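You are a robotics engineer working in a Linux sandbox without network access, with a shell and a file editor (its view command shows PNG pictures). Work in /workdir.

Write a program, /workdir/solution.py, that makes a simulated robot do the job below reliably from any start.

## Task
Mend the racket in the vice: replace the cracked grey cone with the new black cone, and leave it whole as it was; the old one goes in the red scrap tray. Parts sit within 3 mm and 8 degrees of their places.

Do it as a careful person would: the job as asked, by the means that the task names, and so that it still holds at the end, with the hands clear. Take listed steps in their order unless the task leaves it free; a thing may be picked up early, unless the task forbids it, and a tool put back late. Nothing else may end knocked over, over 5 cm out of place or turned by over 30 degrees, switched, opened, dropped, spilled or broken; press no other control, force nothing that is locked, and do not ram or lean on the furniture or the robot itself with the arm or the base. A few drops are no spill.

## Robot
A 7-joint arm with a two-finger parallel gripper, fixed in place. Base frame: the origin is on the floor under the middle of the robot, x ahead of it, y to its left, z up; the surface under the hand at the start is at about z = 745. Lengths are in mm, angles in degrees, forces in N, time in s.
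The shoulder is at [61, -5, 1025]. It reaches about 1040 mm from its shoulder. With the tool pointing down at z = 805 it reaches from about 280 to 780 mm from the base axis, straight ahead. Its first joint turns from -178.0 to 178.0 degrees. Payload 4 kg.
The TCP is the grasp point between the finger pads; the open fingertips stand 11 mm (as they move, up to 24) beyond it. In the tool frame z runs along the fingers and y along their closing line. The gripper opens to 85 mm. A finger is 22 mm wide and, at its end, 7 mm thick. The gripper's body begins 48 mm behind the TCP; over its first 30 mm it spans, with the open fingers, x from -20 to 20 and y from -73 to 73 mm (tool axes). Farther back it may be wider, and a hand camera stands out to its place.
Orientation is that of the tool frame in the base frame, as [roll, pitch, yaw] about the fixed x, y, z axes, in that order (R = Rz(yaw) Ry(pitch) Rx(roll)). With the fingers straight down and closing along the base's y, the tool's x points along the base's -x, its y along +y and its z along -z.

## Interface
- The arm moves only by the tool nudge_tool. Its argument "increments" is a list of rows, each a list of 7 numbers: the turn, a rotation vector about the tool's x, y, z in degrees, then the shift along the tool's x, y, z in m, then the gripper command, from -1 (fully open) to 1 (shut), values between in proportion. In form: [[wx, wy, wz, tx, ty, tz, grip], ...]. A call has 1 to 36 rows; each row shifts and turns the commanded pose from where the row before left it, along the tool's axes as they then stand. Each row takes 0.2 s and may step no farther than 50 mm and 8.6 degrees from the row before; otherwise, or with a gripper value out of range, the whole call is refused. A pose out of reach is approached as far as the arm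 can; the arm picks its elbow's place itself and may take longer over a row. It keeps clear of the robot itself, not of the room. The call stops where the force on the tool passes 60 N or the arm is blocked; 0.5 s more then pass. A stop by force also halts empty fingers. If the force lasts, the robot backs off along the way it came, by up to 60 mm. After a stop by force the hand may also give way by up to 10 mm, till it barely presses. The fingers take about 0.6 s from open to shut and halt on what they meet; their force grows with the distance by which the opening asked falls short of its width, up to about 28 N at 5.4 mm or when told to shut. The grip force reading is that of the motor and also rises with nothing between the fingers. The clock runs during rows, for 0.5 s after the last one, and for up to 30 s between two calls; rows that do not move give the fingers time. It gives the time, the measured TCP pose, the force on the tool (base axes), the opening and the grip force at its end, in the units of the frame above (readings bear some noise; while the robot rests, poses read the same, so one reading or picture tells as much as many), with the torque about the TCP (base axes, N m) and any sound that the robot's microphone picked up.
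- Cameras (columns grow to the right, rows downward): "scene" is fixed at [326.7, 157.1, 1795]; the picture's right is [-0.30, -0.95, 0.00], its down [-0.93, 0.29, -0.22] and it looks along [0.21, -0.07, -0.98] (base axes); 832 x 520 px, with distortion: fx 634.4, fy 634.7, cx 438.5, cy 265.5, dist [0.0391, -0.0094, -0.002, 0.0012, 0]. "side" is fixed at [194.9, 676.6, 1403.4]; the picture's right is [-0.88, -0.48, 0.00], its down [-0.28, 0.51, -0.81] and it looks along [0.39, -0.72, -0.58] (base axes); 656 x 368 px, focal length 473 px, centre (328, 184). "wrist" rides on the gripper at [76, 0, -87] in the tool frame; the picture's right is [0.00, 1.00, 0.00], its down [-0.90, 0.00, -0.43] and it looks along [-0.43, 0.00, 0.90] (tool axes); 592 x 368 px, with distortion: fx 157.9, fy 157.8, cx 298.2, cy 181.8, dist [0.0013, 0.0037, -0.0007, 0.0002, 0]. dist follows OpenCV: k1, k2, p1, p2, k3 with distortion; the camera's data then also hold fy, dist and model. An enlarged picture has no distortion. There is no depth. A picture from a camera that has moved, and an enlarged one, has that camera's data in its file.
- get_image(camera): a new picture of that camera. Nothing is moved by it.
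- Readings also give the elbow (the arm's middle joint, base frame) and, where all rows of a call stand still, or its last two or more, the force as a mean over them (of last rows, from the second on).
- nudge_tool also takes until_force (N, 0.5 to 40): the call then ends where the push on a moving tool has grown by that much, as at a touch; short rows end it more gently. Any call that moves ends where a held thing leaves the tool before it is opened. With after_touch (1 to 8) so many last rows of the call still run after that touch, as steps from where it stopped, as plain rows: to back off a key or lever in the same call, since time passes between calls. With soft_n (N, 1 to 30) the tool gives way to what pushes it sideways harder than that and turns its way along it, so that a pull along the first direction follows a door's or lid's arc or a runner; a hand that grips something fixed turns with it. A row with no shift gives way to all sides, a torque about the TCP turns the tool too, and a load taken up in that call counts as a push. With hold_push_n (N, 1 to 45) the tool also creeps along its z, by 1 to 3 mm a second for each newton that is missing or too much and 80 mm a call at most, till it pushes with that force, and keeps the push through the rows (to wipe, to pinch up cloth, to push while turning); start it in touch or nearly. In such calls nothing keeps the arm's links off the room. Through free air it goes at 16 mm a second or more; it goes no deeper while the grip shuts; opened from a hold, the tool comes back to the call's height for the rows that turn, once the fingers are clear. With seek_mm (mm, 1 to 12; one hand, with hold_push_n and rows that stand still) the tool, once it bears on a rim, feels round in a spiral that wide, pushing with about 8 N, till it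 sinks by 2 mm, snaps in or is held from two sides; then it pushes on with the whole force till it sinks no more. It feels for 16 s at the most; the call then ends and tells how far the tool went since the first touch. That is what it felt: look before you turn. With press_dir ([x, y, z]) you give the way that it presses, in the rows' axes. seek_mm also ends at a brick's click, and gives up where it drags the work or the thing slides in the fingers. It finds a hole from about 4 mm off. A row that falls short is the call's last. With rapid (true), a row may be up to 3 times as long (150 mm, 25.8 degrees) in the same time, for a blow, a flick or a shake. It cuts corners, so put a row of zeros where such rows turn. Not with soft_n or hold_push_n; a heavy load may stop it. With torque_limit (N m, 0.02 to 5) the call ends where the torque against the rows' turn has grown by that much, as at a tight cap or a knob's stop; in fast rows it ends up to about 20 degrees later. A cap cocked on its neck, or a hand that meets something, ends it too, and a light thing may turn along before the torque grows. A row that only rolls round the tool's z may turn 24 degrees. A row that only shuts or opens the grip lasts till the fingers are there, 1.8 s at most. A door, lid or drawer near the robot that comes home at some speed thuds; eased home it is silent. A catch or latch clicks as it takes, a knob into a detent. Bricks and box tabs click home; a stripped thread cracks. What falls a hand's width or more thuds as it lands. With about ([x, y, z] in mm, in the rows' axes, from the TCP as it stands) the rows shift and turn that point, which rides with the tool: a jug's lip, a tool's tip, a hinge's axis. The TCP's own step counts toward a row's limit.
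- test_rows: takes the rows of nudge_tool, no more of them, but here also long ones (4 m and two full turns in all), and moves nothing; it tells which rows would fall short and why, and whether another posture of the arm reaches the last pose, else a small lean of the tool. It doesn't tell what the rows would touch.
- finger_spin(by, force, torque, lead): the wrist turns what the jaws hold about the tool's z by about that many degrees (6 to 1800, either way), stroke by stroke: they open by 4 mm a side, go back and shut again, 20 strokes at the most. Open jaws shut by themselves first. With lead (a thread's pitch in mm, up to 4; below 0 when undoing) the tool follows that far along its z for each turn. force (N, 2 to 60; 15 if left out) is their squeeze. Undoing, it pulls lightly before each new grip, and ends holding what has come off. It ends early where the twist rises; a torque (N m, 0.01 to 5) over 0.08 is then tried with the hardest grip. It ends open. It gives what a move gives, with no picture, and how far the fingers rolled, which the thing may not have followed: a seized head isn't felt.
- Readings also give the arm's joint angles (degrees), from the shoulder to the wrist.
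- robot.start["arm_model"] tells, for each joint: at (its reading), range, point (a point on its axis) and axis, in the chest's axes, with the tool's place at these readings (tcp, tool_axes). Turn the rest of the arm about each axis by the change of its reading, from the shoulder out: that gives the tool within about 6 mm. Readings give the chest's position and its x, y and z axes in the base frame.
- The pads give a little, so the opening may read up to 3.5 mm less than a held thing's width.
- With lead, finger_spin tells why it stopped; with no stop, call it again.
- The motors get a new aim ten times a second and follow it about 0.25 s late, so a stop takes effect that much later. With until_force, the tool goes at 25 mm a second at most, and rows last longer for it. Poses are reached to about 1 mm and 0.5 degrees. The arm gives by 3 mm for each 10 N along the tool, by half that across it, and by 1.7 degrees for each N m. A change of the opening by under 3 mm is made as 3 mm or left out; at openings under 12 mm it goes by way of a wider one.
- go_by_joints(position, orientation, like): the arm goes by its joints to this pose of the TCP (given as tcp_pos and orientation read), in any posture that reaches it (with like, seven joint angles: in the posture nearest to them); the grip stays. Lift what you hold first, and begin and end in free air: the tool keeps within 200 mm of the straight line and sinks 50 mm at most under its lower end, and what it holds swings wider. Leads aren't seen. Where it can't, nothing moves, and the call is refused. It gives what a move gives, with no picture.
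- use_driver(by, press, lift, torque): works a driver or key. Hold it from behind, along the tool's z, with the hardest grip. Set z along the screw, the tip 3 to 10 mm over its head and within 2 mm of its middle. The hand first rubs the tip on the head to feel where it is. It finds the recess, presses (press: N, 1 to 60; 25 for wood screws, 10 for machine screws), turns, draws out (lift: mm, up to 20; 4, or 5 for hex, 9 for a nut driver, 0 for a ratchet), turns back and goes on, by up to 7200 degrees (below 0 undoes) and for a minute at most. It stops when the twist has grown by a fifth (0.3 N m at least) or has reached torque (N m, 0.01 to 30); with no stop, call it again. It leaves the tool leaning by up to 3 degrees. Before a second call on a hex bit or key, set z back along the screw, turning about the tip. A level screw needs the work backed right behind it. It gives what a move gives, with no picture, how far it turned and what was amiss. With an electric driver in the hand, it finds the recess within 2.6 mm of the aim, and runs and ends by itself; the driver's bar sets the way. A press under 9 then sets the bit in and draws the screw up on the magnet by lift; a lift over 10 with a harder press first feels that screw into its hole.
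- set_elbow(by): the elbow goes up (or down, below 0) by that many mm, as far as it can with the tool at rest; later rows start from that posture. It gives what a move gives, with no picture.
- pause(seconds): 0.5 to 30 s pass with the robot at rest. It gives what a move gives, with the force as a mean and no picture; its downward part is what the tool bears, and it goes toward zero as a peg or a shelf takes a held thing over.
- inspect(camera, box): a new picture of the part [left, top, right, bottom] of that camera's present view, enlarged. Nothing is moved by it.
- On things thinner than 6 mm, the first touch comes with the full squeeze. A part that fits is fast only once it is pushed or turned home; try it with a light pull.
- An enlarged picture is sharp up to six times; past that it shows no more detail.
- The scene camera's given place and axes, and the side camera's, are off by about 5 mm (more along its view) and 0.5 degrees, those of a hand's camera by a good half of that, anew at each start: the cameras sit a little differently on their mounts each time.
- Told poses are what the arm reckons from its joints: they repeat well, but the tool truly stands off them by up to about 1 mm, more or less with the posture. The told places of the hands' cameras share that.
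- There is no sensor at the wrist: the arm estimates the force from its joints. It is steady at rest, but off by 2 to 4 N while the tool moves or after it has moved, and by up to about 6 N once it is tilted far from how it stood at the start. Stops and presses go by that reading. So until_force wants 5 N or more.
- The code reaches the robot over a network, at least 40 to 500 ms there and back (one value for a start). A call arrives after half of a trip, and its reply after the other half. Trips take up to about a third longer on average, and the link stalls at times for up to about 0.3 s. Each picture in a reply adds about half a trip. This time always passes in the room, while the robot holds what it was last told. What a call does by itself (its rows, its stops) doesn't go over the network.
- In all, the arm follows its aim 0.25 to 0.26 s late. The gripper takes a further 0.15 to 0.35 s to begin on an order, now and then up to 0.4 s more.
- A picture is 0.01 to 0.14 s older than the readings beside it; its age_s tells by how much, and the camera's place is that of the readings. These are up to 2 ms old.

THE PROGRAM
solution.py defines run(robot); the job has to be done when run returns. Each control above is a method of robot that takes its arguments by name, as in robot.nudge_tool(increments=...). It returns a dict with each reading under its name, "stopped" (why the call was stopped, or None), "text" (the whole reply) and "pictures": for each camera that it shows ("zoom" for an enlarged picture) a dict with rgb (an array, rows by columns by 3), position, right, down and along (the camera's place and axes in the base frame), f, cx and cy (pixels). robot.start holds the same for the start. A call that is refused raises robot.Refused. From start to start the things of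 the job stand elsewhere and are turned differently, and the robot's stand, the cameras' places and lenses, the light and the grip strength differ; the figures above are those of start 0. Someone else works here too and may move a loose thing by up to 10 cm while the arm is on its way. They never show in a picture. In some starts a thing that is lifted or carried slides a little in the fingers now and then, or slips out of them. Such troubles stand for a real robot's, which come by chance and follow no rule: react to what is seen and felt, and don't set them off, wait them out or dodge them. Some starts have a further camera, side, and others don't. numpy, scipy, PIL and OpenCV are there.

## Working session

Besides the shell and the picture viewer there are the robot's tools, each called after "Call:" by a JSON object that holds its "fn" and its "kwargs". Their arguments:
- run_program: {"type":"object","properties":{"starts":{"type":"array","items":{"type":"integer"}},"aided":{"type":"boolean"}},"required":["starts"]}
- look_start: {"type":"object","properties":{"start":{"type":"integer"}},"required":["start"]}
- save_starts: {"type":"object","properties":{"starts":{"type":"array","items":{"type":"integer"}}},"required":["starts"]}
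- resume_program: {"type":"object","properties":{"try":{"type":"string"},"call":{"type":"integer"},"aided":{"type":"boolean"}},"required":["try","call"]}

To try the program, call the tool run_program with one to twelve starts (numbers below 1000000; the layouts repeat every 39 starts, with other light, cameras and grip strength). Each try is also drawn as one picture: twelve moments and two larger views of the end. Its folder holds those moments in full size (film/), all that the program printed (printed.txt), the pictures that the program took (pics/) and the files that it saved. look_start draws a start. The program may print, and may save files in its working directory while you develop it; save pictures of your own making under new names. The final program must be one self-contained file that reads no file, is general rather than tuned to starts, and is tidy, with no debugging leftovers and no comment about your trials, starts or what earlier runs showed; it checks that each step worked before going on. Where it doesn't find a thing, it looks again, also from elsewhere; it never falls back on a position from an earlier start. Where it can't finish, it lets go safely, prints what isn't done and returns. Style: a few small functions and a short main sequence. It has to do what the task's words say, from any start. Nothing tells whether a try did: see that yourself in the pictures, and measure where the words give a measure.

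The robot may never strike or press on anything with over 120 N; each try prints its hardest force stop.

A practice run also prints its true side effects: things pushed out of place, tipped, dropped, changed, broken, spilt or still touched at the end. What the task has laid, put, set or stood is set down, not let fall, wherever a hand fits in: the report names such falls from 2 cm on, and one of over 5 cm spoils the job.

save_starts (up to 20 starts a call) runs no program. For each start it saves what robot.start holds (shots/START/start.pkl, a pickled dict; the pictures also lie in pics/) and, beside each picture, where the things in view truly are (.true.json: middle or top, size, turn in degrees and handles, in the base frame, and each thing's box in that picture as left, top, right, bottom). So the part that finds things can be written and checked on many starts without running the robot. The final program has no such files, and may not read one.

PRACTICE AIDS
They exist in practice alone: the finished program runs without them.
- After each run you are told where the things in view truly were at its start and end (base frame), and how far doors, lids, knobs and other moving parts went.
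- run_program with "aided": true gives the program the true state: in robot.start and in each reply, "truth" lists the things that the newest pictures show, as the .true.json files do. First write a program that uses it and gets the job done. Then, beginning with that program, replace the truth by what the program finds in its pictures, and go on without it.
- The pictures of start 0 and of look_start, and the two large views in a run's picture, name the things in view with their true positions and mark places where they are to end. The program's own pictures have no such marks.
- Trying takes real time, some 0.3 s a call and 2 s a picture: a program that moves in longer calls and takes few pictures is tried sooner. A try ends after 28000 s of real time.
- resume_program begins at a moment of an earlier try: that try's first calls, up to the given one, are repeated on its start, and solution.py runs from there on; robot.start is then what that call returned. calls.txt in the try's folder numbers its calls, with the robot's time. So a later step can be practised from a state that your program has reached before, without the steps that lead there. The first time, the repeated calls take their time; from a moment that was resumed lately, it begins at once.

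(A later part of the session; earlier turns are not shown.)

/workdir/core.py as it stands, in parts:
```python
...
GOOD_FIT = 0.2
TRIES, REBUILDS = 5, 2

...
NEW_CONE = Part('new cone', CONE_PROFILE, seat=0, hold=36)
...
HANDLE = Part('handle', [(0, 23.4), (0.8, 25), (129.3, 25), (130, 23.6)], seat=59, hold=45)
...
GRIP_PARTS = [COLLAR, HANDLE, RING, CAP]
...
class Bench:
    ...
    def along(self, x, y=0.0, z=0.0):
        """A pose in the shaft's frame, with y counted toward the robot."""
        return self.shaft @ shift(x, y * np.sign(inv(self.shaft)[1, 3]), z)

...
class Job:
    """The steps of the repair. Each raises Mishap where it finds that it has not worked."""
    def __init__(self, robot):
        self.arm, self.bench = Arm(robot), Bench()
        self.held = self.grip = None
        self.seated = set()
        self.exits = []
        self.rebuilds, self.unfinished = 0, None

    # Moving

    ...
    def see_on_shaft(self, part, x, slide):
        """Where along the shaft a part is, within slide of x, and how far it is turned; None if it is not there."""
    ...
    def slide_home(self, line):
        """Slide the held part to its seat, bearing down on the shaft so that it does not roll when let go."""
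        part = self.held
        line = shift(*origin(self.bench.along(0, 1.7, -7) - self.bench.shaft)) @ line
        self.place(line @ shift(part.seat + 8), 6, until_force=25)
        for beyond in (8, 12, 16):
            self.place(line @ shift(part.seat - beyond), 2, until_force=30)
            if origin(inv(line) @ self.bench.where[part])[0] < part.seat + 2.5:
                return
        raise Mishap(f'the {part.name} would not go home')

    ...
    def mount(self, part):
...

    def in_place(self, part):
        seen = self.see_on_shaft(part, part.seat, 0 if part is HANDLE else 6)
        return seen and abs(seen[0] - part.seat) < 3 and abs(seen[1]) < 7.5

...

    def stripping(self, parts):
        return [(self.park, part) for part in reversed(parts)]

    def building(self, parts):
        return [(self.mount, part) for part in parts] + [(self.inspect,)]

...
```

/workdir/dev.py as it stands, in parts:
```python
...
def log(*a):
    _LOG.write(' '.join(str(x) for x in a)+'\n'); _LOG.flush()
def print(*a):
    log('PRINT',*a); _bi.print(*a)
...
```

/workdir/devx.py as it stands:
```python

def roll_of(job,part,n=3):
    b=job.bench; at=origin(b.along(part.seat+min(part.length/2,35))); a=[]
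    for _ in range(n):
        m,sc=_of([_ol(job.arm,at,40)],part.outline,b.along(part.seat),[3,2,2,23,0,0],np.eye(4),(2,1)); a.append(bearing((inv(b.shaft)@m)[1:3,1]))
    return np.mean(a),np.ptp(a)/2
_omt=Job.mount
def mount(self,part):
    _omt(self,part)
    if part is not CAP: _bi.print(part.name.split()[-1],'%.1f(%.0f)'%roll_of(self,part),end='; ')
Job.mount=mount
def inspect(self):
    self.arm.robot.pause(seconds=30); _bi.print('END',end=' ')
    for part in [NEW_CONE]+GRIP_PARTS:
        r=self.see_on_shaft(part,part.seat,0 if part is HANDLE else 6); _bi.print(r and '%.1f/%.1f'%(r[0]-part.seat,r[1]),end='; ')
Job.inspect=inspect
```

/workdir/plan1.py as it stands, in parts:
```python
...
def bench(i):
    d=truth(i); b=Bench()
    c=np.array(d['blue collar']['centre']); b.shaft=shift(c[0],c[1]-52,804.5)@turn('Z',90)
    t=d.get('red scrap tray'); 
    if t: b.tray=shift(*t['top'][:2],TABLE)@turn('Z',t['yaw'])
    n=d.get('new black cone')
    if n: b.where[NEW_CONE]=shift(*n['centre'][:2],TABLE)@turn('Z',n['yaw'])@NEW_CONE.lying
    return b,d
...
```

Call:
{"fn": "run_program", "kwargs": {"starts": [22,25,28,34,37,89]}}

```text
start 22: the program ran to its end; ended at 342 s after 196 calls; force stops 0; side effects: none; picture: runs/029_start22/film.png
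truly, at the start (base frame, mm): new black cone middle [452.0, -51.0, 758.0], turned 79.0 degrees; blue collar middle [596.0, 112.0, 804.0], turned -90.0 degrees; orange racket handle middle [596.0, 185.0, 804.0], turned 90.0 degrees; balance ring middle [596.0, 255.0, 804.0], turned -90.0 degrees; white butt cap middle [596.0, 271.0, 805.0], turned -90.0 degrees; cracked grey cone middle [596.0, 83.0, 804.0], turned -90.0 degrees; red scrap tray top [472.0, 91.0, 749.0], turned -151.0 degrees; red scrap tray middle [472.0, 91.0, 759.0], turned -151.0 degrees
truly, at the end (base frame, mm): new black cone middle [596.0, 83.0, 804.0], turned 0.0 degrees; blue collar middle [596.0, 112.0, 804.0], turned 0.0 degrees; orange racket handle middle [596.0, 184.0, 804.0], turned 0.0 degrees; balance ring middle [596.0, 254.0, 804.0], turned 0.0 degrees; white butt cap middle [596.0, 271.0, 805.0], turned 0.0 degrees; cracked grey cone middle [474.0, 89.0, 761.0], turned 108.0 degrees; red scrap tray top [472.0, 91.0, 749.0], turned -151.0 degrees; handle leaflet middle [801.0, 267.0, 878.0], turned -95.0 degrees; red scrap tray middle [472.0, 91.0, 759.0], turned -151.0 degrees
cone -6.0(0); collar -9.1(1); handle -4.6(0); ring -6.1(1); END 0.0/-8.1; 0.2/-14.9; -0.0/-5.0; -1.3/-8.7; 0.4/-1.2; The racket is mended.

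start 25: the program ran to its end; ended at 419 s after 203 calls; force stops 0; side effects: none; picture: runs/029_start25/film.png
truly, at the start (base frame, mm): new black cone middle [418.0, -38.0, 758.0], turned 61.0 degrees; blue collar middle [646.0, 12.0, 804.0], turned -90.0 degrees; orange racket handle middle [646.0, 85.0, 804.0], turned 90.0 degrees; balance ring middle [646.0, 155.0, 804.0], turned -90.0 degrees; white butt cap middle [646.0, 171.0, 805.0], turned -90.0 degrees; cracked grey cone middle [646.0, -17.0, 804.0], turned -90.0 degrees; red scrap tray top [664.0, 220.0, 749.0], turned 11.0 degrees; red scrap tray middle [664.0, 220.0, 759.0], turned 11.0 degrees
truly, at the end (base frame, mm): new black cone middle [646.0, -17.0, 804.0], turned 0.0 degrees; blue collar middle [646.0, 12.0, 804.0], turned 0.0 degrees; orange racket handle middle [646.0, 84.0, 804.0], turned 0.0 degrees; balance ring middle [646.0, 154.0, 804.0], turned -180.0 degrees; white butt cap middle [646.0, 171.0, 805.0], turned -1.0 degrees; cracked grey cone middle [655.0, 225.0, 761.0], turned -54.0 degrees; red scrap tray top [664.0, 220.0, 749.0], turned 11.0 degrees; red scrap tray middle [664.0, 220.0, 759.0], turned 11.0 degrees; handle leaflet middle [891.0, 120.0, 878.0], turned -88.0 degrees
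cone -6.4(0); collar -8.4(2); handle -5.3(3); ring 3.5(2); END -0.7/-8.8; -0.4/-12.7; 0.0/-7.9; -0.2/9.1; -0.4/-0.7; The racket is mended.

start 28: the program ran to its end; ended at 354 s after 193 calls; force stops 0; side effects: none; picture: runs/029_start28/film.png
truly, at the start (base frame, mm): new black cone middle [398.0, -100.0, 758.0], turned 78.0 degrees; blue collar middle [596.0, 12.0, 804.0], turned -90.0 degrees; orange racket handle middle [596.0, 85.0, 804.0], turned 90.0 degrees; balance ring middle [596.0, 155.0, 804.0], turned -90.0 degrees; white butt cap middle [596.0, 171.0, 805.0], turned -90.0 degrees; cracked grey cone middle [596.0, -17.0, 804.0], turned -90.0 degrees; red scrap tray top [487.0, 44.0, 749.0], turned -162.0 degrees; red scrap tray middle [487.0, 44.0, 759.0], turned -162.0 degrees; handle leaflet middle [794.0, -41.0, 878.0], turned -94.0 degrees
truly, at the end (base frame, mm): new black cone middle [596.0, -17.0, 804.0], turned 0.0 degrees; blue collar middle [596.0, 12.0, 804.0], turned 0.0 degrees; orange racket handle middle [596.0, 84.0, 804.0], turned 0.0 degrees; balance ring middle [596.0, 154.0, 804.0], turned 0.0 degrees; white butt cap middle [596.0, 171.0, 805.0], turned -180.0 degrees; cracked grey cone middle [489.0, 42.0, 761.0], turned 108.0 degrees; red scrap tray top [487.0, 44.0, 749.0], turned -162.0 degrees; red scrap tray middle [487.0, 44.0, 759.0], turned -162.0 degrees; handle leaflet middle [794.0, -41.0, 878.0], turned -94.0 degrees
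cone -6.1(0); collar -9.9(0); handle -6.7(3); ring -5.3(3); END 0.6/-5.9; -0.4/-13.2; 0.0/-10.8; -1.2/-8.9; -0.2/1.0; The racket is mended.

start 34: the program ran to its end; ended at 349 s after 205 calls; force stops 0; side effects: none; picture: runs/029_start34/film.png
truly, at the start (base frame, mm): new black cone middle [487.0, -110.0, 758.0], turned 102.0 degrees; blue collar middle [596.0, 62.0, 804.0], turned -90.0 degrees; orange racket handle middle [596.0, 135.0, 804.0], turned 90.0 degrees; balance ring middle [596.0, 205.0, 804.0], turned -90.0 degrees; white butt cap middle [596.0, 221.0, 805.0], turned -90.0 degrees; cracked grey cone middle [596.0, 33.0, 804.0], turned -90.0 degrees; red scrap tray top [442.0, 49.0, 749.0], turned -143.0 degrees; red scrap tray middle [442.0, 49.0, 759.0], turned -143.0 degrees; handle leaflet middle [802.0, 38.0, 878.0], turned -94.0 degrees
truly, at the end (base frame, mm): new black cone middle [596.0, 33.0, 804.0], turned -180.0 degrees; blue collar middle [596.0, 62.0, 804.0], turned 0.0 degrees; orange racket handle middle [596.0, 134.0, 804.0], turned 0.0 degrees; balance ring middle [596.0, 204.0, 804.0], turned 0.0 degrees; white butt cap middle [596.0, 221.0, 805.0], turned -6.0 degrees; cracked grey cone middle [445.0, 46.0, 761.0], turned 126.0 degrees; red scrap tray top [442.0, 49.0, 749.0], turned -143.0 degrees; red scrap tray middle [442.0, 49.0, 759.0], turned -143.0 degrees; handle leaflet middle [802.0, 38.0, 878.0], turned -94.0 degrees
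cone -6.5(0); collar -7.2(1); handle -6.1(3); ring -3.1(0); END -1.1/-8.0; 0.6/-15.3; -0.0/-8.0; -0.3/-4.0; 0.8/-0.3; The racket is mended.

start 37: the program ran to its end; ended at 500 s after 224 calls; force stops 0; side effects: none; picture: runs/029_start37/film.png
truly, at the start (base frame, mm): new black cone middle [545.0, -95.0, 758.0], turned 62.0 degrees; blue collar middle [696.0, 112.0, 804.0], turned -90.0 degrees; orange racket handle middle [696.0, 185.0, 804.0], turned 90.0 degrees; balance ring middle [696.0, 255.0, 804.0], turned -90.0 degrees; white butt cap middle [696.0, 271.0, 805.0], turned -90.0 degrees; cracked grey cone middle [696.0, 83.0, 804.0], turned -90.0 degrees; red scrap tray top [687.0, 337.0, 749.0], turned -83.0 degrees
truly, at the end (base frame, mm): new black cone middle [696.0, 83.0, 805.0], turned -1.0 degrees; blue collar middle [696.0, 112.0, 804.0], turned 0.0 degrees; orange racket handle middle [696.0, 184.0, 804.0], turned 0.0 degrees; balance ring middle [696.0, 254.0, 804.0], turned 0.0 degrees; white butt cap middle [696.0, 271.0, 805.0], turned -179.0 degrees; cracked grey cone middle [687.0, 344.0, 761.0], turned 0.0 degrees; red scrap tray top [687.0, 337.0, 749.0], turned -83.0 degrees; red scrap tray middle [687.0, 337.0, 759.0], turned -83.0 degrees; handle leaflet middle [874.0, 248.0, 878.0], turned -87.0 degrees
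cone -5.7(1); collar -12.9(0); handle -7.4(1); ring -5.8(2); END -0.6/-4.5; -0.9/-13.0; -0.0/-11.3; -1.9/-9.7; -0.6/0.1; The racket is mended.

start 89: the program ran to its end; ended at 369 s after 198 calls; force stops 0; side effects: none; picture: runs/029_start89/film.png
truly, at the start (base frame, mm): new black cone middle [546.0, -43.0, 758.0], turned 57.0 degrees; blue collar middle [696.0, 12.0, 804.0], turned -90.0 degrees; orange racket handle middle [696.0, 84.0, 804.0], turned 90.0 degrees; balance ring middle [696.0, 154.0, 804.0], turned -90.0 degrees; white butt cap middle [696.0, 171.0, 805.0], turned -90.0 degrees; cracked grey cone middle [696.0, -17.0, 804.0], turned -90.0 degrees; red scrap tray top [678.0, 133.0, 749.0], turned 68.0 degrees; red scrap tray middle [678.0, 133.0, 759.0], turned 68.0 degrees
truly, at the end (base frame, mm): new black cone middle [696.0, -18.0, 804.0], turned 0.0 degrees; blue collar middle [696.0, 12.0, 804.0], turned 0.0 degrees; orange racket handle middle [696.0, 84.0, 804.0], turned 0.0 degrees; balance ring middle [696.0, 154.0, 804.0], turned 0.0 degrees; white butt cap middle [696.0, 171.0, 805.0], turned -179.0 degrees; cracked grey cone middle [663.0, 119.0, 761.0], turned 161.0 degrees; red scrap tray top [678.0, 133.0, 749.0], turned 68.0 degrees; red scrap tray middle [678.0, 133.0, 759.0], turned 68.0 degrees; handle leaflet middle [873.0, 125.0, 878.0], turned -87.0 degrees
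cone -6.2(0); collar -8.0(0); handle -8.6(0); ring -8.2(0); END -0.8/-6.4; -0.6/-12.7; 0.0/-8.2; -1.2/-8.2; -0.6/1.0; The racket is mended.
```

```bash
cd /workdir; cat > t10.py <<'E'
import re,sys,glob
for s in (22,25,28,34,37,89):
  for r in sys.argv[1:]:
    try: L=open(f'runs/{r}_start{s}/log.txt').read().split('\n'); P=open(f'runs/{r}_start{s}/printed.txt').read()
    except: continue
    rolls=re.findall(r'(?:cone|collar|handle|ring) (-?[\d.]+)\(',P); ends=re.findall(r'-?[\d.]+/(-?[\d.]+)',P)
    out=[]
    for i,l in enumerate(L):
        if 'mv slide_home' in l and L[i+1].startswith('  jaws'):
            c=[float(x) for x in re.search(r'c=\[(.*?)\]',l).group(1).split()]
            e=[float(x) for x in re.search(r'e=\[(.*?)\]',l).group(1).split()]
            F=eval(re.search(r'F=(\[.*?\])',l).group(1)); F2=eval(re.search(r'F=(\[.*?\])',L[i+1]).group(1))
            out.append((c[0]%50-46,e[0],F[0]-F2[0],F[2]-F2[2],c[5]))
    print(s,r,' | '.join('x%+.1f e%.1f F%+.1f,%2.0f r%+.1f: %5s %5s'%(*o,a,b) for o,a,b in zip(out,rolls,ends)))
E
python3 t10.py 027 028 029
```

```text
22 027 x+0.5 e1.0 F-1.5, 7 r+0.1:   2.1   3.5 | x+0.8 e1.3 F-1.7, 2 r+0.1:  13.0  14.3 | x+0.5 e1.0 F-4.1, 8 r+0.1:   5.1  10.3 | x+0.3 e0.7 F-0.6, 5 r+0.3:   6.4   9.5
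22 028 x-0.1 e1.8 F+2.8,11 r+0.7:  -6.7  -9.1 | x-0.1 e1.8 F+1.7,12 r+0.5:  -8.3  -9.0 | x+0.2 e2.0 F+1.7, 8 r+0.2:  -1.6  -2.2 | x-0.2 e1.5 F+1.9, 9 r+0.7:  -7.6  -8.7
22 029 x-0.2 e0.9 F+2.0,13 r+0.6:  -6.0  -8.1 | x+0.2 e1.3 F+2.5,12 r+0.4:  -9.1 -14.9 | x-0.1 e0.9 F+1.7,10 r+0.3:  -4.6  -5.0 | x-0.3 e0.7 F+1.9, 8 r+0.3:  -6.1  -8.7
25 027 x+0.8 e0.9 F-2.9, 8 r-0.1:   2.8   4.2 | x+0.7 e0.8 F-3.4, 5 r+0.2:  12.4  13.4 | x+0.7 e0.8 F-5.3, 6 r+0.1:   7.0  12.0 | x+0.7 e0.9 F-2.5, 5 r+0.2:   6.6   9.1
25 028 x-0.3 e1.2 F+1.2,10 r+0.6:  -5.9  -7.3 | x+0.1 e1.6 F+2.1,11 r+0.5:  -6.3  -9.9 | x-0.1 e1.5 F+0.5, 8 r+0.3:  -3.7  -7.6 | x+0.0 e1.7 F+1.7, 7 r+0.4:  -0.9  -0.6
25 029 x-0.1 e0.5 F+1.1,11 r+0.6:  -6.4  -8.8 | x-0.1 e0.5 F+1.3,11 r+0.3:  -8.4 -12.7 | x+0.1 e0.7 F+1.8, 9 r+0.3:  -5.3  -7.9 | x+0.1 e0.8 F-1.2, 9 r+0.6:   3.5   9.1
28 027 x+0.3 e1.0 F-3.3, 9 r+0.1:   2.0   4.3 | x+0.4 e1.1 F-4.3, 4 r-0.0:  12.6  14.4 | x+0.4 e1.1 F-3.2,10 r+0.0:   5.8   9.5 | x+0.2 e0.9 F-1.5, 7 r+0.0:   6.1   8.3
28 028 x-0.4 e1.3 F+1.9, 9 r+0.3:  -6.7  -9.4 | x-0.4 e1.3 F+1.3,10 r+0.4: -12.7 -13.3 | x-0.1 e1.6 F+0.2,12 r+0.3:  -9.0  -5.5 | x+0.2 e2.0 F-1.3, 9 r+0.4:   8.5   9.5
28 029 x-0.5 e0.8 F+4.3, 5 r+0.3:  -6.1  -5.9 | x-0.5 e0.8 F+2.3, 8 r+0.3:  -9.9 -13.2 | x-0.4 e0.9 F+1.0, 8 r+0.3:  -6.7 -10.8 | x-0.3 e1.0 F+1.0, 8 r+0.4:  -5.3  -8.9
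34 027 x+1.2 e1.3 F-0.4, 7 r+0.1:   3.0   3.3 | x+1.4 e1.5 F-2.5, 6 r+0.1:   3.8   5.6 | x+1.1 e1.2 F-2.0, 7 r+0.1:   0.4  -0.0 | x+0.8 e0.8 F+0.3, 5 r+0.2:   5.1   8.6
34 028 x+0.6 e1.6 F+2.6,12 r+0.6:  -4.6  -4.1 | x+0.3 e1.3 F+2.1,13 r+0.5:  -5.4  -5.4 | x+0.8 e1.8 F+1.0, 9 r+0.4:  -2.0  -4.1 | x+0.9 e2.0 F-0.2, 9 r+0.6:  -0.3  -0.2
34 029 x+0.1 e0.5 F+4.4, 6 r+0.6:  -6.5  -8.0 | x+0.3 e0.7 F+1.9,11 r+0.6:  -7.2 -15.3 | x+0.5 e0.9 F+1.4,10 r+0.6:  -6.1  -8.0 | x+0.7 e1.1 F+0.2, 9 r+0.4:  -3.1  -4.0
37 027 x+0.9 e0.9 F-1.9, 4 r-0.1:   5.6   6.0 | x+1.0 e1.0 F-3.8, 5 r+0.2:  12.7  12.7 | x+0.8 e0.8 F-3.2, 5 r+0.3:   6.5   8.9 | x+0.9 e1.0 F+0.3, 3 r+0.1:   8.2   8.7
37 028 x-0.1 e1.2 F+3.3, 8 r+0.5:  -7.3  -8.0 | x-0.2 e1.1 F+3.9, 7 r+0.2:  -8.2 -14.2 | x+0.1 e1.5 F+1.3, 9 r+0.5:  -5.7 -11.4 | x+0.0 e1.5 F+1.6, 5 r+0.2:  -7.2  -9.7
37 029 x-0.2 e0.7 F+1.5, 5 r+0.4:  -5.7  -4.5 | x-0.4 e0.5 F+3.8, 5 r+0.5: -12.9 -13.0 | x+0.0 e0.9 F+3.6, 6 r+0.6:  -7.4 -11.3 | x+0.0 e1.0 F+0.9, 5 r+0.5:  -5.8  -9.7
89 027 x-0.1 e1.0 F-2.8,11 r+0.1:   1.0   2.6 | x+0.4 e1.5 F-5.4, 9 r+0.1:  12.6  13.2 | x+0.0 e1.1 F-4.2, 6 r+0.3:   0.4   0.3 | x-0.1 e1.0 F+0.4, 5 r+0.3:   9.2   9.6
89 028 x-0.8 e2.0 F+4.1, 9 r+0.4:  -5.9  -4.3 | x-0.7 e2.1 F+4.7, 6 r+0.5: -11.3 -12.9 | x-0.8 e2.0 F+0.5, 8 r+0.6:  -7.5  -9.8 | x-0.8 e2.0 F+1.6, 8 r+0.6: -10.5 -10.9
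89 029 x-0.8 e1.2 F+2.3, 9 r+0.4:  -6.2  -6.4 | x-0.8 e1.2 F+5.5, 6 r+0.5:  -8.0 -12.7 | x-0.9 e1.2 F+1.3, 7 r+0.4:  -8.6  -8.2 | x-0.8 e1.3 F+1.7, 6 r+0.6:  -8.2  -8.2
```

```bash
cd /workdir; sed -i 's/self.bench.along(0, 1.7, -7)/self.bench.along(0, 1.2, -7)/' core.py; cat core.py dev.py devx.py > solution.py
```

```text
(no output)
```

Call:
{"fn": "run_program", "kwargs": {"starts": [22,25,28,34,37,89]}}

```text
start 22: the program ran to its end; ended at 344 s after 196 calls; force stops 0; side effects: none; picture: runs/030_start22/film.png
truly, at the start (base frame, mm): new black cone middle [452.0, -51.0, 758.0], turned 79.0 degrees; blue collar middle [596.0, 112.0, 804.0], turned -90.0 degrees; orange racket handle middle [596.0, 185.0, 804.0], turned 90.0 degrees; balance ring middle [596.0, 255.0, 804.0], turned -90.0 degrees; white butt cap middle [596.0, 271.0, 805.0], turned -90.0 degrees; cracked grey cone middle [596.0, 83.0, 804.0], turned -90.0 degrees; red scrap tray top [472.0, 91.0, 749.0], turned -151.0 degrees; red scrap tray middle [472.0, 91.0, 759.0], turned -151.0 degrees
truly, at the end (base frame, mm): new black cone middle [596.0, 83.0, 805.0], turned -180.0 degrees; blue collar middle [596.0, 112.0, 805.0], turned 0.0 degrees; orange racket handle middle [596.0, 184.0, 804.0], turned 0.0 degrees; balance ring middle [596.0, 254.0, 804.0], turned -180.0 degrees; white butt cap middle [596.0, 271.0, 805.0], turned -179.0 degrees; cracked grey cone middle [474.0, 90.0, 761.0], turned 108.0 degrees; red scrap tray top [472.0, 91.0, 749.0], turned -151.0 degrees; handle leaflet middle [801.0, 267.0, 878.0], turned -95.0 degrees; red scrap tray middle [472.0, 91.0, 759.0], turned -151.0 degrees
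cone 1.9(0); collar -2.7(1); handle -0.8(0); ring 5.9(1); END 0.1/1.7; -0.3/-5.1; -0.0/-1.5; -0.9/8.3; 0.3/0.4; The racket is mended.

start 25: the program ran to its end; ended at 415 s after 202 calls; force stops 0; side effects: none; picture: runs/030_start25/film.png
truly, at the start (base frame, mm): new black cone middle [418.0, -38.0, 758.0], turned 61.0 degrees; blue collar middle [646.0, 12.0, 804.0], turned -90.0 degrees; orange racket handle middle [646.0, 85.0, 804.0], turned 90.0 degrees; balance ring middle [646.0, 155.0, 804.0], turned -90.0 degrees; white butt cap middle [646.0, 171.0, 805.0], turned -90.0 degrees; cracked grey cone middle [646.0, -17.0, 804.0], turned -90.0 degrees; red scrap tray top [664.0, 220.0, 749.0], turned 11.0 degrees; red scrap tray middle [664.0, 220.0, 759.0], turned 11.0 degrees
truly, at the end (base frame, mm): new black cone middle [646.0, -17.0, 804.0], turned 0.0 degrees; blue collar middle [646.0, 12.0, 804.0], turned 180.0 degrees; orange racket handle middle [646.0, 84.0, 804.0], turned -180.0 degrees; balance ring middle [646.0, 154.0, 804.0], turned -180.0 degrees; white butt cap middle [646.0, 171.0, 805.0], turned 0.0 degrees; cracked grey cone middle [656.0, 222.0, 761.0], turned -53.0 degrees; red scrap tray top [664.0, 220.0, 749.0], turned 11.0 degrees; red scrap tray middle [664.0, 220.0, 759.0], turned 11.0 degrees; handle leaflet middle [891.0, 120.0, 878.0], turned -88.0 degrees
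cone -3.1(0); collar 5.8(3); handle 4.8(0); ring 1.7(3); END -0.8/-1.4; -0.5/12.2; 0.0/8.7; -1.0/9.4; -0.3/-1.8; The racket is mended.

start 28: the program ran to its end; ended at 353 s after 193 calls; force stops 0; side effects: none; picture: runs/030_start28/film.png
truly, at the start (base frame, mm): new black cone middle [398.0, -100.0, 758.0], turned 78.0 degrees; blue collar middle [596.0, 12.0, 804.0], turned -90.0 degrees; orange racket handle middle [596.0, 85.0, 804.0], turned 90.0 degrees; balance ring middle [596.0, 155.0, 804.0], turned -90.0 degrees; white butt cap middle [596.0, 171.0, 805.0], turned -90.0 degrees; cracked grey cone middle [596.0, -17.0, 804.0], turned -90.0 degrees; red scrap tray top [487.0, 44.0, 749.0], turned -162.0 degrees; red scrap tray middle [487.0, 44.0, 759.0], turned -162.0 degrees; handle leaflet middle [794.0, -41.0, 878.0], turned -94.0 degrees
truly, at the end (base frame, mm): new black cone middle [596.0, -17.0, 804.0], turned -179.0 degrees; blue collar middle [596.0, 12.0, 804.0], turned -180.0 degrees; orange racket handle middle [596.0, 84.0, 804.0], turned -180.0 degrees; balance ring middle [596.0, 154.0, 804.0], turned -180.0 degrees; white butt cap middle [596.0, 171.0, 805.0], turned 0.0 degrees; cracked grey cone middle [488.0, 42.0, 761.0], turned 108.0 degrees; red scrap tray top [487.0, 44.0, 749.0], turned -162.0 degrees; red scrap tray middle [487.0, 44.0, 759.0], turned -162.0 degrees; handle leaflet middle [794.0, -41.0, 878.0], turned -94.0 degrees
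cone 0.7(0); collar 12.6(0); handle 5.1(1); ring 5.3(1); END 0.3/2.4; -0.1/13.9; 0.0/5.5; 0.1/9.4; -0.2/-1.1; The racket is mended.

start 34: the program ran to its end; ended at 347 s after 205 calls; force stops 0; side effects: none; picture: runs/030_start34/film.png
truly, at the start (base frame, mm): new black cone middle [487.0, -110.0, 758.0], turned 102.0 degrees; blue collar middle [596.0, 62.0, 804.0], turned -90.0 degrees; orange racket handle middle [596.0, 135.0, 804.0], turned 90.0 degrees; balance ring middle [596.0, 205.0, 804.0], turned -90.0 degrees; white butt cap middle [596.0, 221.0, 805.0], turned -90.0 degrees; cracked grey cone middle [596.0, 33.0, 804.0], turned -90.0 degrees; red scrap tray top [442.0, 49.0, 749.0], turned -143.0 degrees; red scrap tray middle [442.0, 49.0, 759.0], turned -143.0 degrees; handle leaflet middle [802.0, 38.0, 878.0], turned -94.0 degrees
truly, at the end (base frame, mm): new black cone middle [596.0, 33.0, 805.0], turned -180.0 degrees; blue collar middle [596.0, 62.0, 804.0], turned -180.0 degrees; orange racket handle middle [596.0, 134.0, 804.0], turned -180.0 degrees; balance ring middle [596.0, 204.0, 804.0], turned 180.0 degrees; white butt cap middle [596.0, 221.0, 805.0], turned -2.0 degrees; cracked grey cone middle [443.0, 48.0, 761.0], turned 126.0 degrees; red scrap tray top [442.0, 49.0, 749.0], turned -143.0 degrees; red scrap tray middle [442.0, 49.0, 759.0], turned -143.0 degrees; handle leaflet middle [802.0, 38.0, 878.0], turned -94.0 degrees
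cone 1.0(0); collar 6.3(3); handle 7.4(1); ring 0.7(0); END -0.9/2.4; 0.1/10.0; 0.0/9.9; -1.6/1.1; -0.1/-0.6; The racket is mended.

start 37: the program ran to its end; ended at 493 s after 220 calls; force stops 0; side effects: none; picture: runs/030_start37/film.png
truly, at the start (base frame, mm): new black cone middle [545.0, -95.0, 758.0], turned 62.0 degrees; blue collar middle [696.0, 112.0, 804.0], turned -90.0 degrees; orange racket handle middle [696.0, 185.0, 804.0], turned 90.0 degrees; balance ring middle [696.0, 255.0, 804.0], turned -90.0 degrees; white butt cap middle [696.0, 271.0, 805.0], turned -90.0 degrees; cracked grey cone middle [696.0, 83.0, 804.0], turned -90.0 degrees; red scrap tray top [687.0, 337.0, 749.0], turned -83.0 degrees
truly, at the end (base frame, mm): new black cone middle [696.0, 83.0, 805.0], turned -1.0 degrees; blue collar middle [696.0, 112.0, 804.0], turned 0.0 degrees; orange racket handle middle [696.0, 184.0, 804.0], turned 0.0 degrees; balance ring middle [696.0, 254.0, 804.0], turned 0.0 degrees; white butt cap middle [696.0, 271.0, 805.0], turned 0.0 degrees; cracked grey cone middle [686.0, 342.0, 761.0], turned 0.0 degrees; red scrap tray top [687.0, 337.0, 749.0], turned -83.0 degrees; red scrap tray middle [687.0, 337.0, 759.0], turned -83.0 degrees; handle leaflet middle [874.0, 248.0, 878.0], turned -87.0 degrees
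cone -1.7(0); collar -3.5(1); handle -7.3(1); ring -5.7(1); END -0.3/-4.8; -0.3/-4.5; -0.0/-10.1; -1.6/-9.8; -0.2/-2.0; The racket is mended.

start 89: the program ran to its end; ended at 368 s after 199 calls; force stops 0; side effects: none; picture: runs/030_start89/film.png
truly, at the start (base frame, mm): new black cone middle [546.0, -43.0, 758.0], turned 57.0 degrees; blue collar middle [696.0, 12.0, 804.0], turned -90.0 degrees; orange racket handle middle [696.0, 84.0, 804.0], turned 90.0 degrees; balance ring middle [696.0, 154.0, 804.0], turned -90.0 degrees; white butt cap middle [696.0, 171.0, 805.0], turned -90.0 degrees; cracked grey cone middle [696.0, -17.0, 804.0], turned -90.0 degrees; red scrap tray top [678.0, 133.0, 749.0], turned 68.0 degrees; red scrap tray middle [678.0, 133.0, 759.0], turned 68.0 degrees
truly, at the end (base frame, mm): new black cone middle [696.0, -18.0, 804.0], turned 0.0 degrees; blue collar middle [696.0, 12.0, 804.0], turned 0.0 degrees; orange racket handle middle [696.0, 84.0, 804.0], turned 0.0 degrees; balance ring middle [696.0, 154.0, 804.0], turned 0.0 degrees; white butt cap middle [696.0, 171.0, 805.0], turned -180.0 degrees; cracked grey cone middle [663.0, 119.0, 761.0], turned 162.0 degrees; red scrap tray top [678.0, 133.0, 749.0], turned 68.0 degrees; red scrap tray middle [678.0, 133.0, 759.0], turned 68.0 degrees; handle leaflet middle [873.0, 125.0, 878.0], turned -87.0 degrees
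cone 1.3(0); collar -10.9(0); handle -8.7(0); ring -8.9(0); END -0.9/-1.4; -0.2/-11.6; 0.0/-10.8; -0.9/-9.7; -0.2/0.8; The racket is mended.
```

```bash
cd /workdir; python3 t10.py 030
```

```text
22 030 x+0.3 e0.8 F-0.9,10 r+0.3:   1.9   1.7 | x+0.5 e1.0 F+1.0, 9 r+0.4:  -2.7  -5.1 | x+0.2 e0.7 F+1.5, 8 r+0.3:  -0.8  -1.5 | x+0.1 e0.6 F+0.9, 8 r+0.7:   5.9   8.3
25 030 x+0.7 e0.8 F-4.5,13 r-0.0:  -3.1  -1.4 | x+0.8 e0.9 F-4.1, 8 r-0.0:   5.8  12.2 | x+0.3 e0.5 F-2.0, 8 r+0.2:   4.8   8.7 | x+0.7 e1.0 F-1.3, 9 r+0.2:   1.7   9.4
28 030 x+0.4 e0.9 F-4.3,13 r+0.1:   0.7   2.4 | x+0.4 e1.0 F-4.4, 7 r-0.0:  12.6  13.9 | x+0.1 e0.7 F+0.0, 6 r+0.2:   5.1   5.5 | x-0.1 e0.6 F-0.9,10 r+0.3:   5.3   9.4
34 030 x+1.1 e1.2 F+0.3,10 r+0.2:   1.0   2.4 | x+1.3 e1.4 F-4.0, 8 r-0.1:   6.3  10.0 | x+0.7 e0.8 F-1.5,12 r+0.4:   7.4   9.9 | x+0.9 e1.1 F+0.2, 8 r+0.3:   0.7   1.1
37 030 x+0.7 e1.0 F-1.8,14 r+0.2:  -1.7  -4.8 | x+0.3 e0.6 F-0.9, 9 r+0.4:  -3.5  -4.5 | x+0.1 e0.4 F+2.7, 8 r+0.5:  -7.3 -10.1 | x+0.2 e0.6 F+2.0, 5 r+0.4:  -5.7  -9.8
89 030 x+0.0 e1.7 F-4.3,12 r+0.1:   1.3  -1.4 | x-0.8 e0.8 F+0.9,10 r+0.4: -10.9 -11.6 | x-0.9 e0.7 F+2.8, 8 r+0.6:  -8.7 -10.8 | x-0.7 e0.7 F+2.2, 6 r+0.5:  -8.9  -9.7
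```

```bash
cd /workdir; python3 - <<'E'
s=open('core.py').read()
s=s.replace("TRIES, REBUILDS = 5, 2","TRIES, RESEATS = 5, 8")
s=s.replace("""        self.exits = []
        self.rebuilds, self.unfinished = 0, None
""","""        self.exits = []
        self.lean = 1.2
        self.rebuilt, self.unfinished = False, None
""")
s=s.replace("self.bench.along(0, 1.2, -7)","self.bench.along(0, self.lean, -7)")
old=s[s.index("    def in_place(self, part):"):s.index("    def stripping(")]
new='''    def misfit(self, part):
        """How far a part is from its seat, and how far it has rolled."""
        x, roll = self.see_on_shaft(part, part.seat, 0 if part is HANDLE else 6) or (np.inf, 0)
        return abs(x - part.seat), roll

    def square(self, part):
        """A loose part may roll once it is let go: seat it anew, leaning against that, till it stays level."""
        for _ in range(RESEATS):
            self.arm.robot.pause(seconds=12)
            gap, roll = self.misfit(part)
            if gap < 3 and abs(roll) < 5:
                return
            self.lean = np.clip(self.lean + roll / 40, 0, 2.5)
            self.seated.discard(part)
            self.mount(part)

    def inspect(self):
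        """Check the whole grip; the steps that put right what is amiss."""
        self.arm.robot.pause(seconds=30)
        misfits = {part: self.misfit(part) for part in [NEW_CONE] + GRIP_PARTS}
        amiss = list(dropwhile(lambda part: misfits[part][0] < 3 and abs(misfits[part][1]) < 8, misfits))
        if amiss and not self.rebuilt:
            self.rebuilt = True
            return self.stripping(amiss) + self.building(amiss)
        if amiss:
            self.unfinished = f'the {amiss[0].name} is not in line with its place'

'''
s=s.replace(old,new)
s=s.replace("return [(self.mount, part) for part in parts] + [(self.inspect,)]","return [(step, part) for part in parts for step in (self.mount, self.square)] + [(self.inspect,)]")
open('core.py','w').write(s)
E
cat > devx.py <<'E'

_omf=Job.misfit
def misfit(self,part):
    g,r=_omf(self,part); _bi.print('%s%.0f'%('!' if g>=3 else '',r),end=' '); log('  misfit',part.name,'%.1f %.1f lean %.2f'%(g,r,self.lean)); return g,r
Job.misfit=misfit
_osq=Job.square
def square(self,part):
    _bi.print(part.name.split()[-1],end=' '); _osq(self,part); _bi.print('(%.1f)'%self.lean,end=' ')
Job.square=square
_oin=Job.inspect
def inspect(self):
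    _bi.print('END',end=' '); self.rebuilt=True; return _oin(self)
Job.inspect=inspect
E
cat core.py dev.py devx.py > solution.py
```

```text
(no output)
```

Call:
{"fn": "run_program", "kwargs": {"starts": [22,25,28,34,37,89]}}

```text
start 22: the program ran to its end; ended at 412 s after 200 calls; force stops 0; side effects: none; picture: runs/031_start22/film.png
truly, at the start (base frame, mm): new black cone middle [452.0, -51.0, 758.0], turned 79.0 degrees; blue collar middle [596.0, 112.0, 804.0], turned -90.0 degrees; orange racket handle middle [596.0, 185.0, 804.0], turned 90.0 degrees; balance ring middle [596.0, 255.0, 804.0], turned -90.0 degrees; white butt cap middle [596.0, 271.0, 805.0], turned -90.0 degrees; cracked grey cone middle [596.0, 83.0, 804.0], turned -90.0 degrees; red scrap tray top [472.0, 91.0, 749.0], turned -151.0 degrees; red scrap tray middle [472.0, 91.0, 759.0], turned -151.0 degrees
truly, at the end (base frame, mm): new black cone middle [596.0, 83.0, 804.0], turned 0.0 degrees; blue collar middle [596.0, 112.0, 804.0], turned -2.0 degrees; orange racket handle middle [596.0, 184.0, 804.0], turned 0.0 degrees; balance ring middle [596.0, 254.0, 804.0], turned -180.0 degrees; white butt cap middle [596.0, 271.0, 805.0], turned -171.0 degrees; cracked grey cone middle [473.0, 92.0, 761.0], turned 108.0 degrees; red scrap tray top [472.0, 91.0, 749.0], turned -151.0 degrees; handle leaflet middle [801.0, 267.0, 878.0], turned -95.0 degrees; red scrap tray middle [472.0, 91.0, 759.0], turned -151.0 degrees
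cone 0 (1.2) collar 1 (1.2) handle -1 (1.2) ring -1 (1.2) cap -0 (1.2) END -3 -1 -1 -1 -0 The racket is mended.

start 25: the program ran to its end; ended at 943 s after 391 calls; force stops 0; side effects: none; picture: runs/031_start25/film.png
truly, at the start (base frame, mm): new black cone middle [418.0, -38.0, 758.0], turned 61.0 degrees; blue collar middle [646.0, 12.0, 804.0], turned -90.0 degrees; orange racket handle middle [646.0, 85.0, 804.0], turned 90.0 degrees; balance ring middle [646.0, 155.0, 804.0], turned -90.0 degrees; white butt cap middle [646.0, 171.0, 805.0], turned -90.0 degrees; cracked grey cone middle [646.0, -17.0, 804.0], turned -90.0 degrees; red scrap tray top [664.0, 220.0, 749.0], turned 11.0 degrees; red scrap tray middle [664.0, 220.0, 759.0], turned 11.0 degrees
truly, at the end (base frame, mm): new black cone middle [646.0, -17.0, 804.0], turned -180.0 degrees; blue collar middle [646.0, 12.0, 804.0], turned -180.0 degrees; orange racket handle middle [646.0, 84.0, 804.0], turned -180.0 degrees; balance ring middle [646.0, 154.0, 804.0], turned 0.0 degrees; white butt cap middle [646.0, 171.0, 805.0], turned 0.0 degrees; cracked grey cone middle [656.0, 223.0, 761.0], turned -54.0 degrees; red scrap tray top [664.0, 220.0, 749.0], turned 11.0 degrees; red scrap tray middle [664.0, 220.0, 759.0], turned 11.0 degrees; handle leaflet middle [891.0, 120.0, 878.0], turned -88.0 degrees
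cone 5 (1.2) collar 0 (1.2) handle 6 10 12 9 8 11 5 11 (2.5) ring 10 9 5 -7 -11 -12 -16 -18 (0.9) cap -1 (0.9) END 14 19 17 -15 -1 Not done: the new cone is not in line with its place.

start 28: the program ran to its end; ended at 713 s after 319 calls; force stops 0; side effects: none; picture: runs/031_start28/film.png
truly, at the start (base frame, mm): new black cone middle [398.0, -100.0, 758.0], turned 78.0 degrees; blue collar middle [596.0, 12.0, 804.0], turned -90.0 degrees; orange racket handle middle [596.0, 85.0, 804.0], turned 90.0 degrees; balance ring middle [596.0, 155.0, 804.0], turned -90.0 degrees; white butt cap middle [596.0, 171.0, 805.0], turned -90.0 degrees; cracked grey cone middle [596.0, -17.0, 804.0], turned -90.0 degrees; red scrap tray top [487.0, 44.0, 749.0], turned -162.0 degrees; red scrap tray middle [487.0, 44.0, 759.0], turned -162.0 degrees; handle leaflet middle [794.0, -41.0, 878.0], turned -94.0 degrees
truly, at the end (base frame, mm): new black cone middle [596.0, -17.0, 804.0], turned 0.0 degrees; blue collar middle [596.0, 12.0, 804.0], turned 0.0 degrees; orange racket handle middle [596.0, 84.0, 804.0], turned 0.0 degrees; balance ring middle [596.0, 154.0, 804.0], turned -180.0 degrees; white butt cap middle [596.0, 171.0, 805.0], turned -180.0 degrees; cracked grey cone middle [488.0, 40.0, 761.0], turned 108.0 degrees; red scrap tray top [487.0, 44.0, 749.0], turned -162.0 degrees; red scrap tray middle [487.0, 44.0, 759.0], turned -162.0 degrees; handle leaflet middle [794.0, -41.0, 878.0], turned -94.0 degrees
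cone -6 -6 -6 -3 (0.8) collar -3 (0.8) handle -6 square: the handle would not go home
handle -6 -6 -6 -6 -6 -2 (0.0) ring 7 0 (0.2) cap 2 (0.2) END -11 -15 -6 9 2 Not done: the new cone is not in line with its place.

start 34: the program ran to its end; ended at 547 s after 268 calls; force stops 0; side effects: none; picture: runs/031_start34/film.png
truly, at the start (base frame, mm): new black cone middle [487.0, -110.0, 758.0], turned 102.0 degrees; blue collar middle [596.0, 62.0, 804.0], turned -90.0 degrees; orange racket handle middle [596.0, 135.0, 804.0], turned 90.0 degrees; balance ring middle [596.0, 205.0, 804.0], turned -90.0 degrees; white butt cap middle [596.0, 221.0, 805.0], turned -90.0 degrees; cracked grey cone middle [596.0, 33.0, 804.0], turned -90.0 degrees; red scrap tray top [442.0, 49.0, 749.0], turned -143.0 degrees; red scrap tray middle [442.0, 49.0, 759.0], turned -143.0 degrees; handle leaflet middle [802.0, 38.0, 878.0], turned -94.0 degrees
truly, at the end (base frame, mm): new black cone middle [596.0, 33.0, 804.0], turned -180.0 degrees; blue collar middle [596.0, 62.0, 804.0], turned 0.0 degrees; orange racket handle middle [596.0, 134.0, 805.0], turned 0.0 degrees; balance ring middle [596.0, 204.0, 804.0], turned -180.0 degrees; white butt cap middle [596.0, 221.0, 805.0], turned -2.0 degrees; cracked grey cone middle [444.0, 47.0, 761.0], turned 126.0 degrees; red scrap tray top [442.0, 49.0, 749.0], turned -143.0 degrees; red scrap tray middle [442.0, 49.0, 759.0], turned -143.0 degrees; handle leaflet middle [802.0, 38.0, 878.0], turned -94.0 degrees
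cone 6 6 3 (1.5) collar 6 -6 0 (1.5) handle -4 (1.5) ring 5 1 (1.6) cap -1 (1.6) END -2 -5 -5 8 -0 Not done: the balance ring is not in line with its place.

start 37: the program ran to its end; ended at 631 s after 248 calls; force stops 0; side effects: none; picture: runs/031_start37/film.png
truly, at the start (base frame, mm): new black cone middle [545.0, -95.0, 758.0], turned 62.0 degrees; blue collar middle [696.0, 112.0, 804.0], turned -90.0 degrees; orange racket handle middle [696.0, 185.0, 804.0], turned 90.0 degrees; balance ring middle [696.0, 255.0, 804.0], turned -90.0 degrees; white butt cap middle [696.0, 271.0, 805.0], turned -90.0 degrees; cracked grey cone middle [696.0, 83.0, 804.0], turned -90.0 degrees; red scrap tray top [687.0, 337.0, 749.0], turned -83.0 degrees
truly, at the end (base frame, mm): new black cone middle [696.0, 83.0, 805.0], turned -1.0 degrees; blue collar middle [696.0, 112.0, 804.0], turned -1.0 degrees; orange racket handle middle [696.0, 184.0, 804.0], turned 0.0 degrees; balance ring middle [696.0, 254.0, 804.0], turned 0.0 degrees; white butt cap middle [696.0, 271.0, 805.0], turned 0.0 degrees; cracked grey cone middle [686.0, 344.0, 761.0], turned 0.0 degrees; red scrap tray top [687.0, 337.0, 749.0], turned -83.0 degrees; red scrap tray middle [687.0, 337.0, 759.0], turned -83.0 degrees; handle leaflet middle [874.0, 248.0, 878.0], turned -87.0 degrees
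cone -2 (1.2) collar 12 0 (1.5) handle -0 (1.5) ring 10 -4 (1.7) cap -1 (1.7) END -4 -4 -4 -4 -1 The racket is mended.

start 89: the program ran to its end; ended at 606 s after 274 calls; force stops 0; side effects: none; picture: runs/031_start89/film.png
truly, at the start (base frame, mm): new black cone middle [546.0, -43.0, 758.0], turned 57.0 degrees; blue collar middle [696.0, 12.0, 804.0], turned -90.0 degrees; orange racket handle middle [696.0, 84.0, 804.0], turned 90.0 degrees; balance ring middle [696.0, 154.0, 804.0], turned -90.0 degrees; white butt cap middle [696.0, 171.0, 805.0], turned -90.0 degrees; cracked grey cone middle [696.0, -17.0, 804.0], turned -90.0 degrees; red scrap tray top [678.0, 133.0, 749.0], turned 68.0 degrees; red scrap tray middle [678.0, 133.0, 759.0], turned 68.0 degrees
truly, at the end (base frame, mm): new black cone middle [696.0, -18.0, 804.0], turned 0.0 degrees; blue collar middle [696.0, 12.0, 804.0], turned -180.0 degrees; orange racket handle middle [696.0, 84.0, 804.0], turned 0.0 degrees; balance ring middle [696.0, 154.0, 804.0], turned 0.0 degrees; white butt cap middle [696.0, 171.0, 805.0], turned -178.0 degrees; cracked grey cone middle [664.0, 120.0, 761.0], turned 162.0 degrees; red scrap tray top [678.0, 133.0, 749.0], turned 68.0 degrees; red scrap tray middle [678.0, 133.0, 759.0], turned 68.0 degrees; handle leaflet middle [873.0, 125.0, 878.0], turned -87.0 degrees
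cone -0 (1.2) collar -10 -8 -9 6 6 1 (0.8) handle -0 (0.8) ring 8 1 (1.0) cap 0 (1.0) END -3 1 -1 -0 0 The racket is mended.
```

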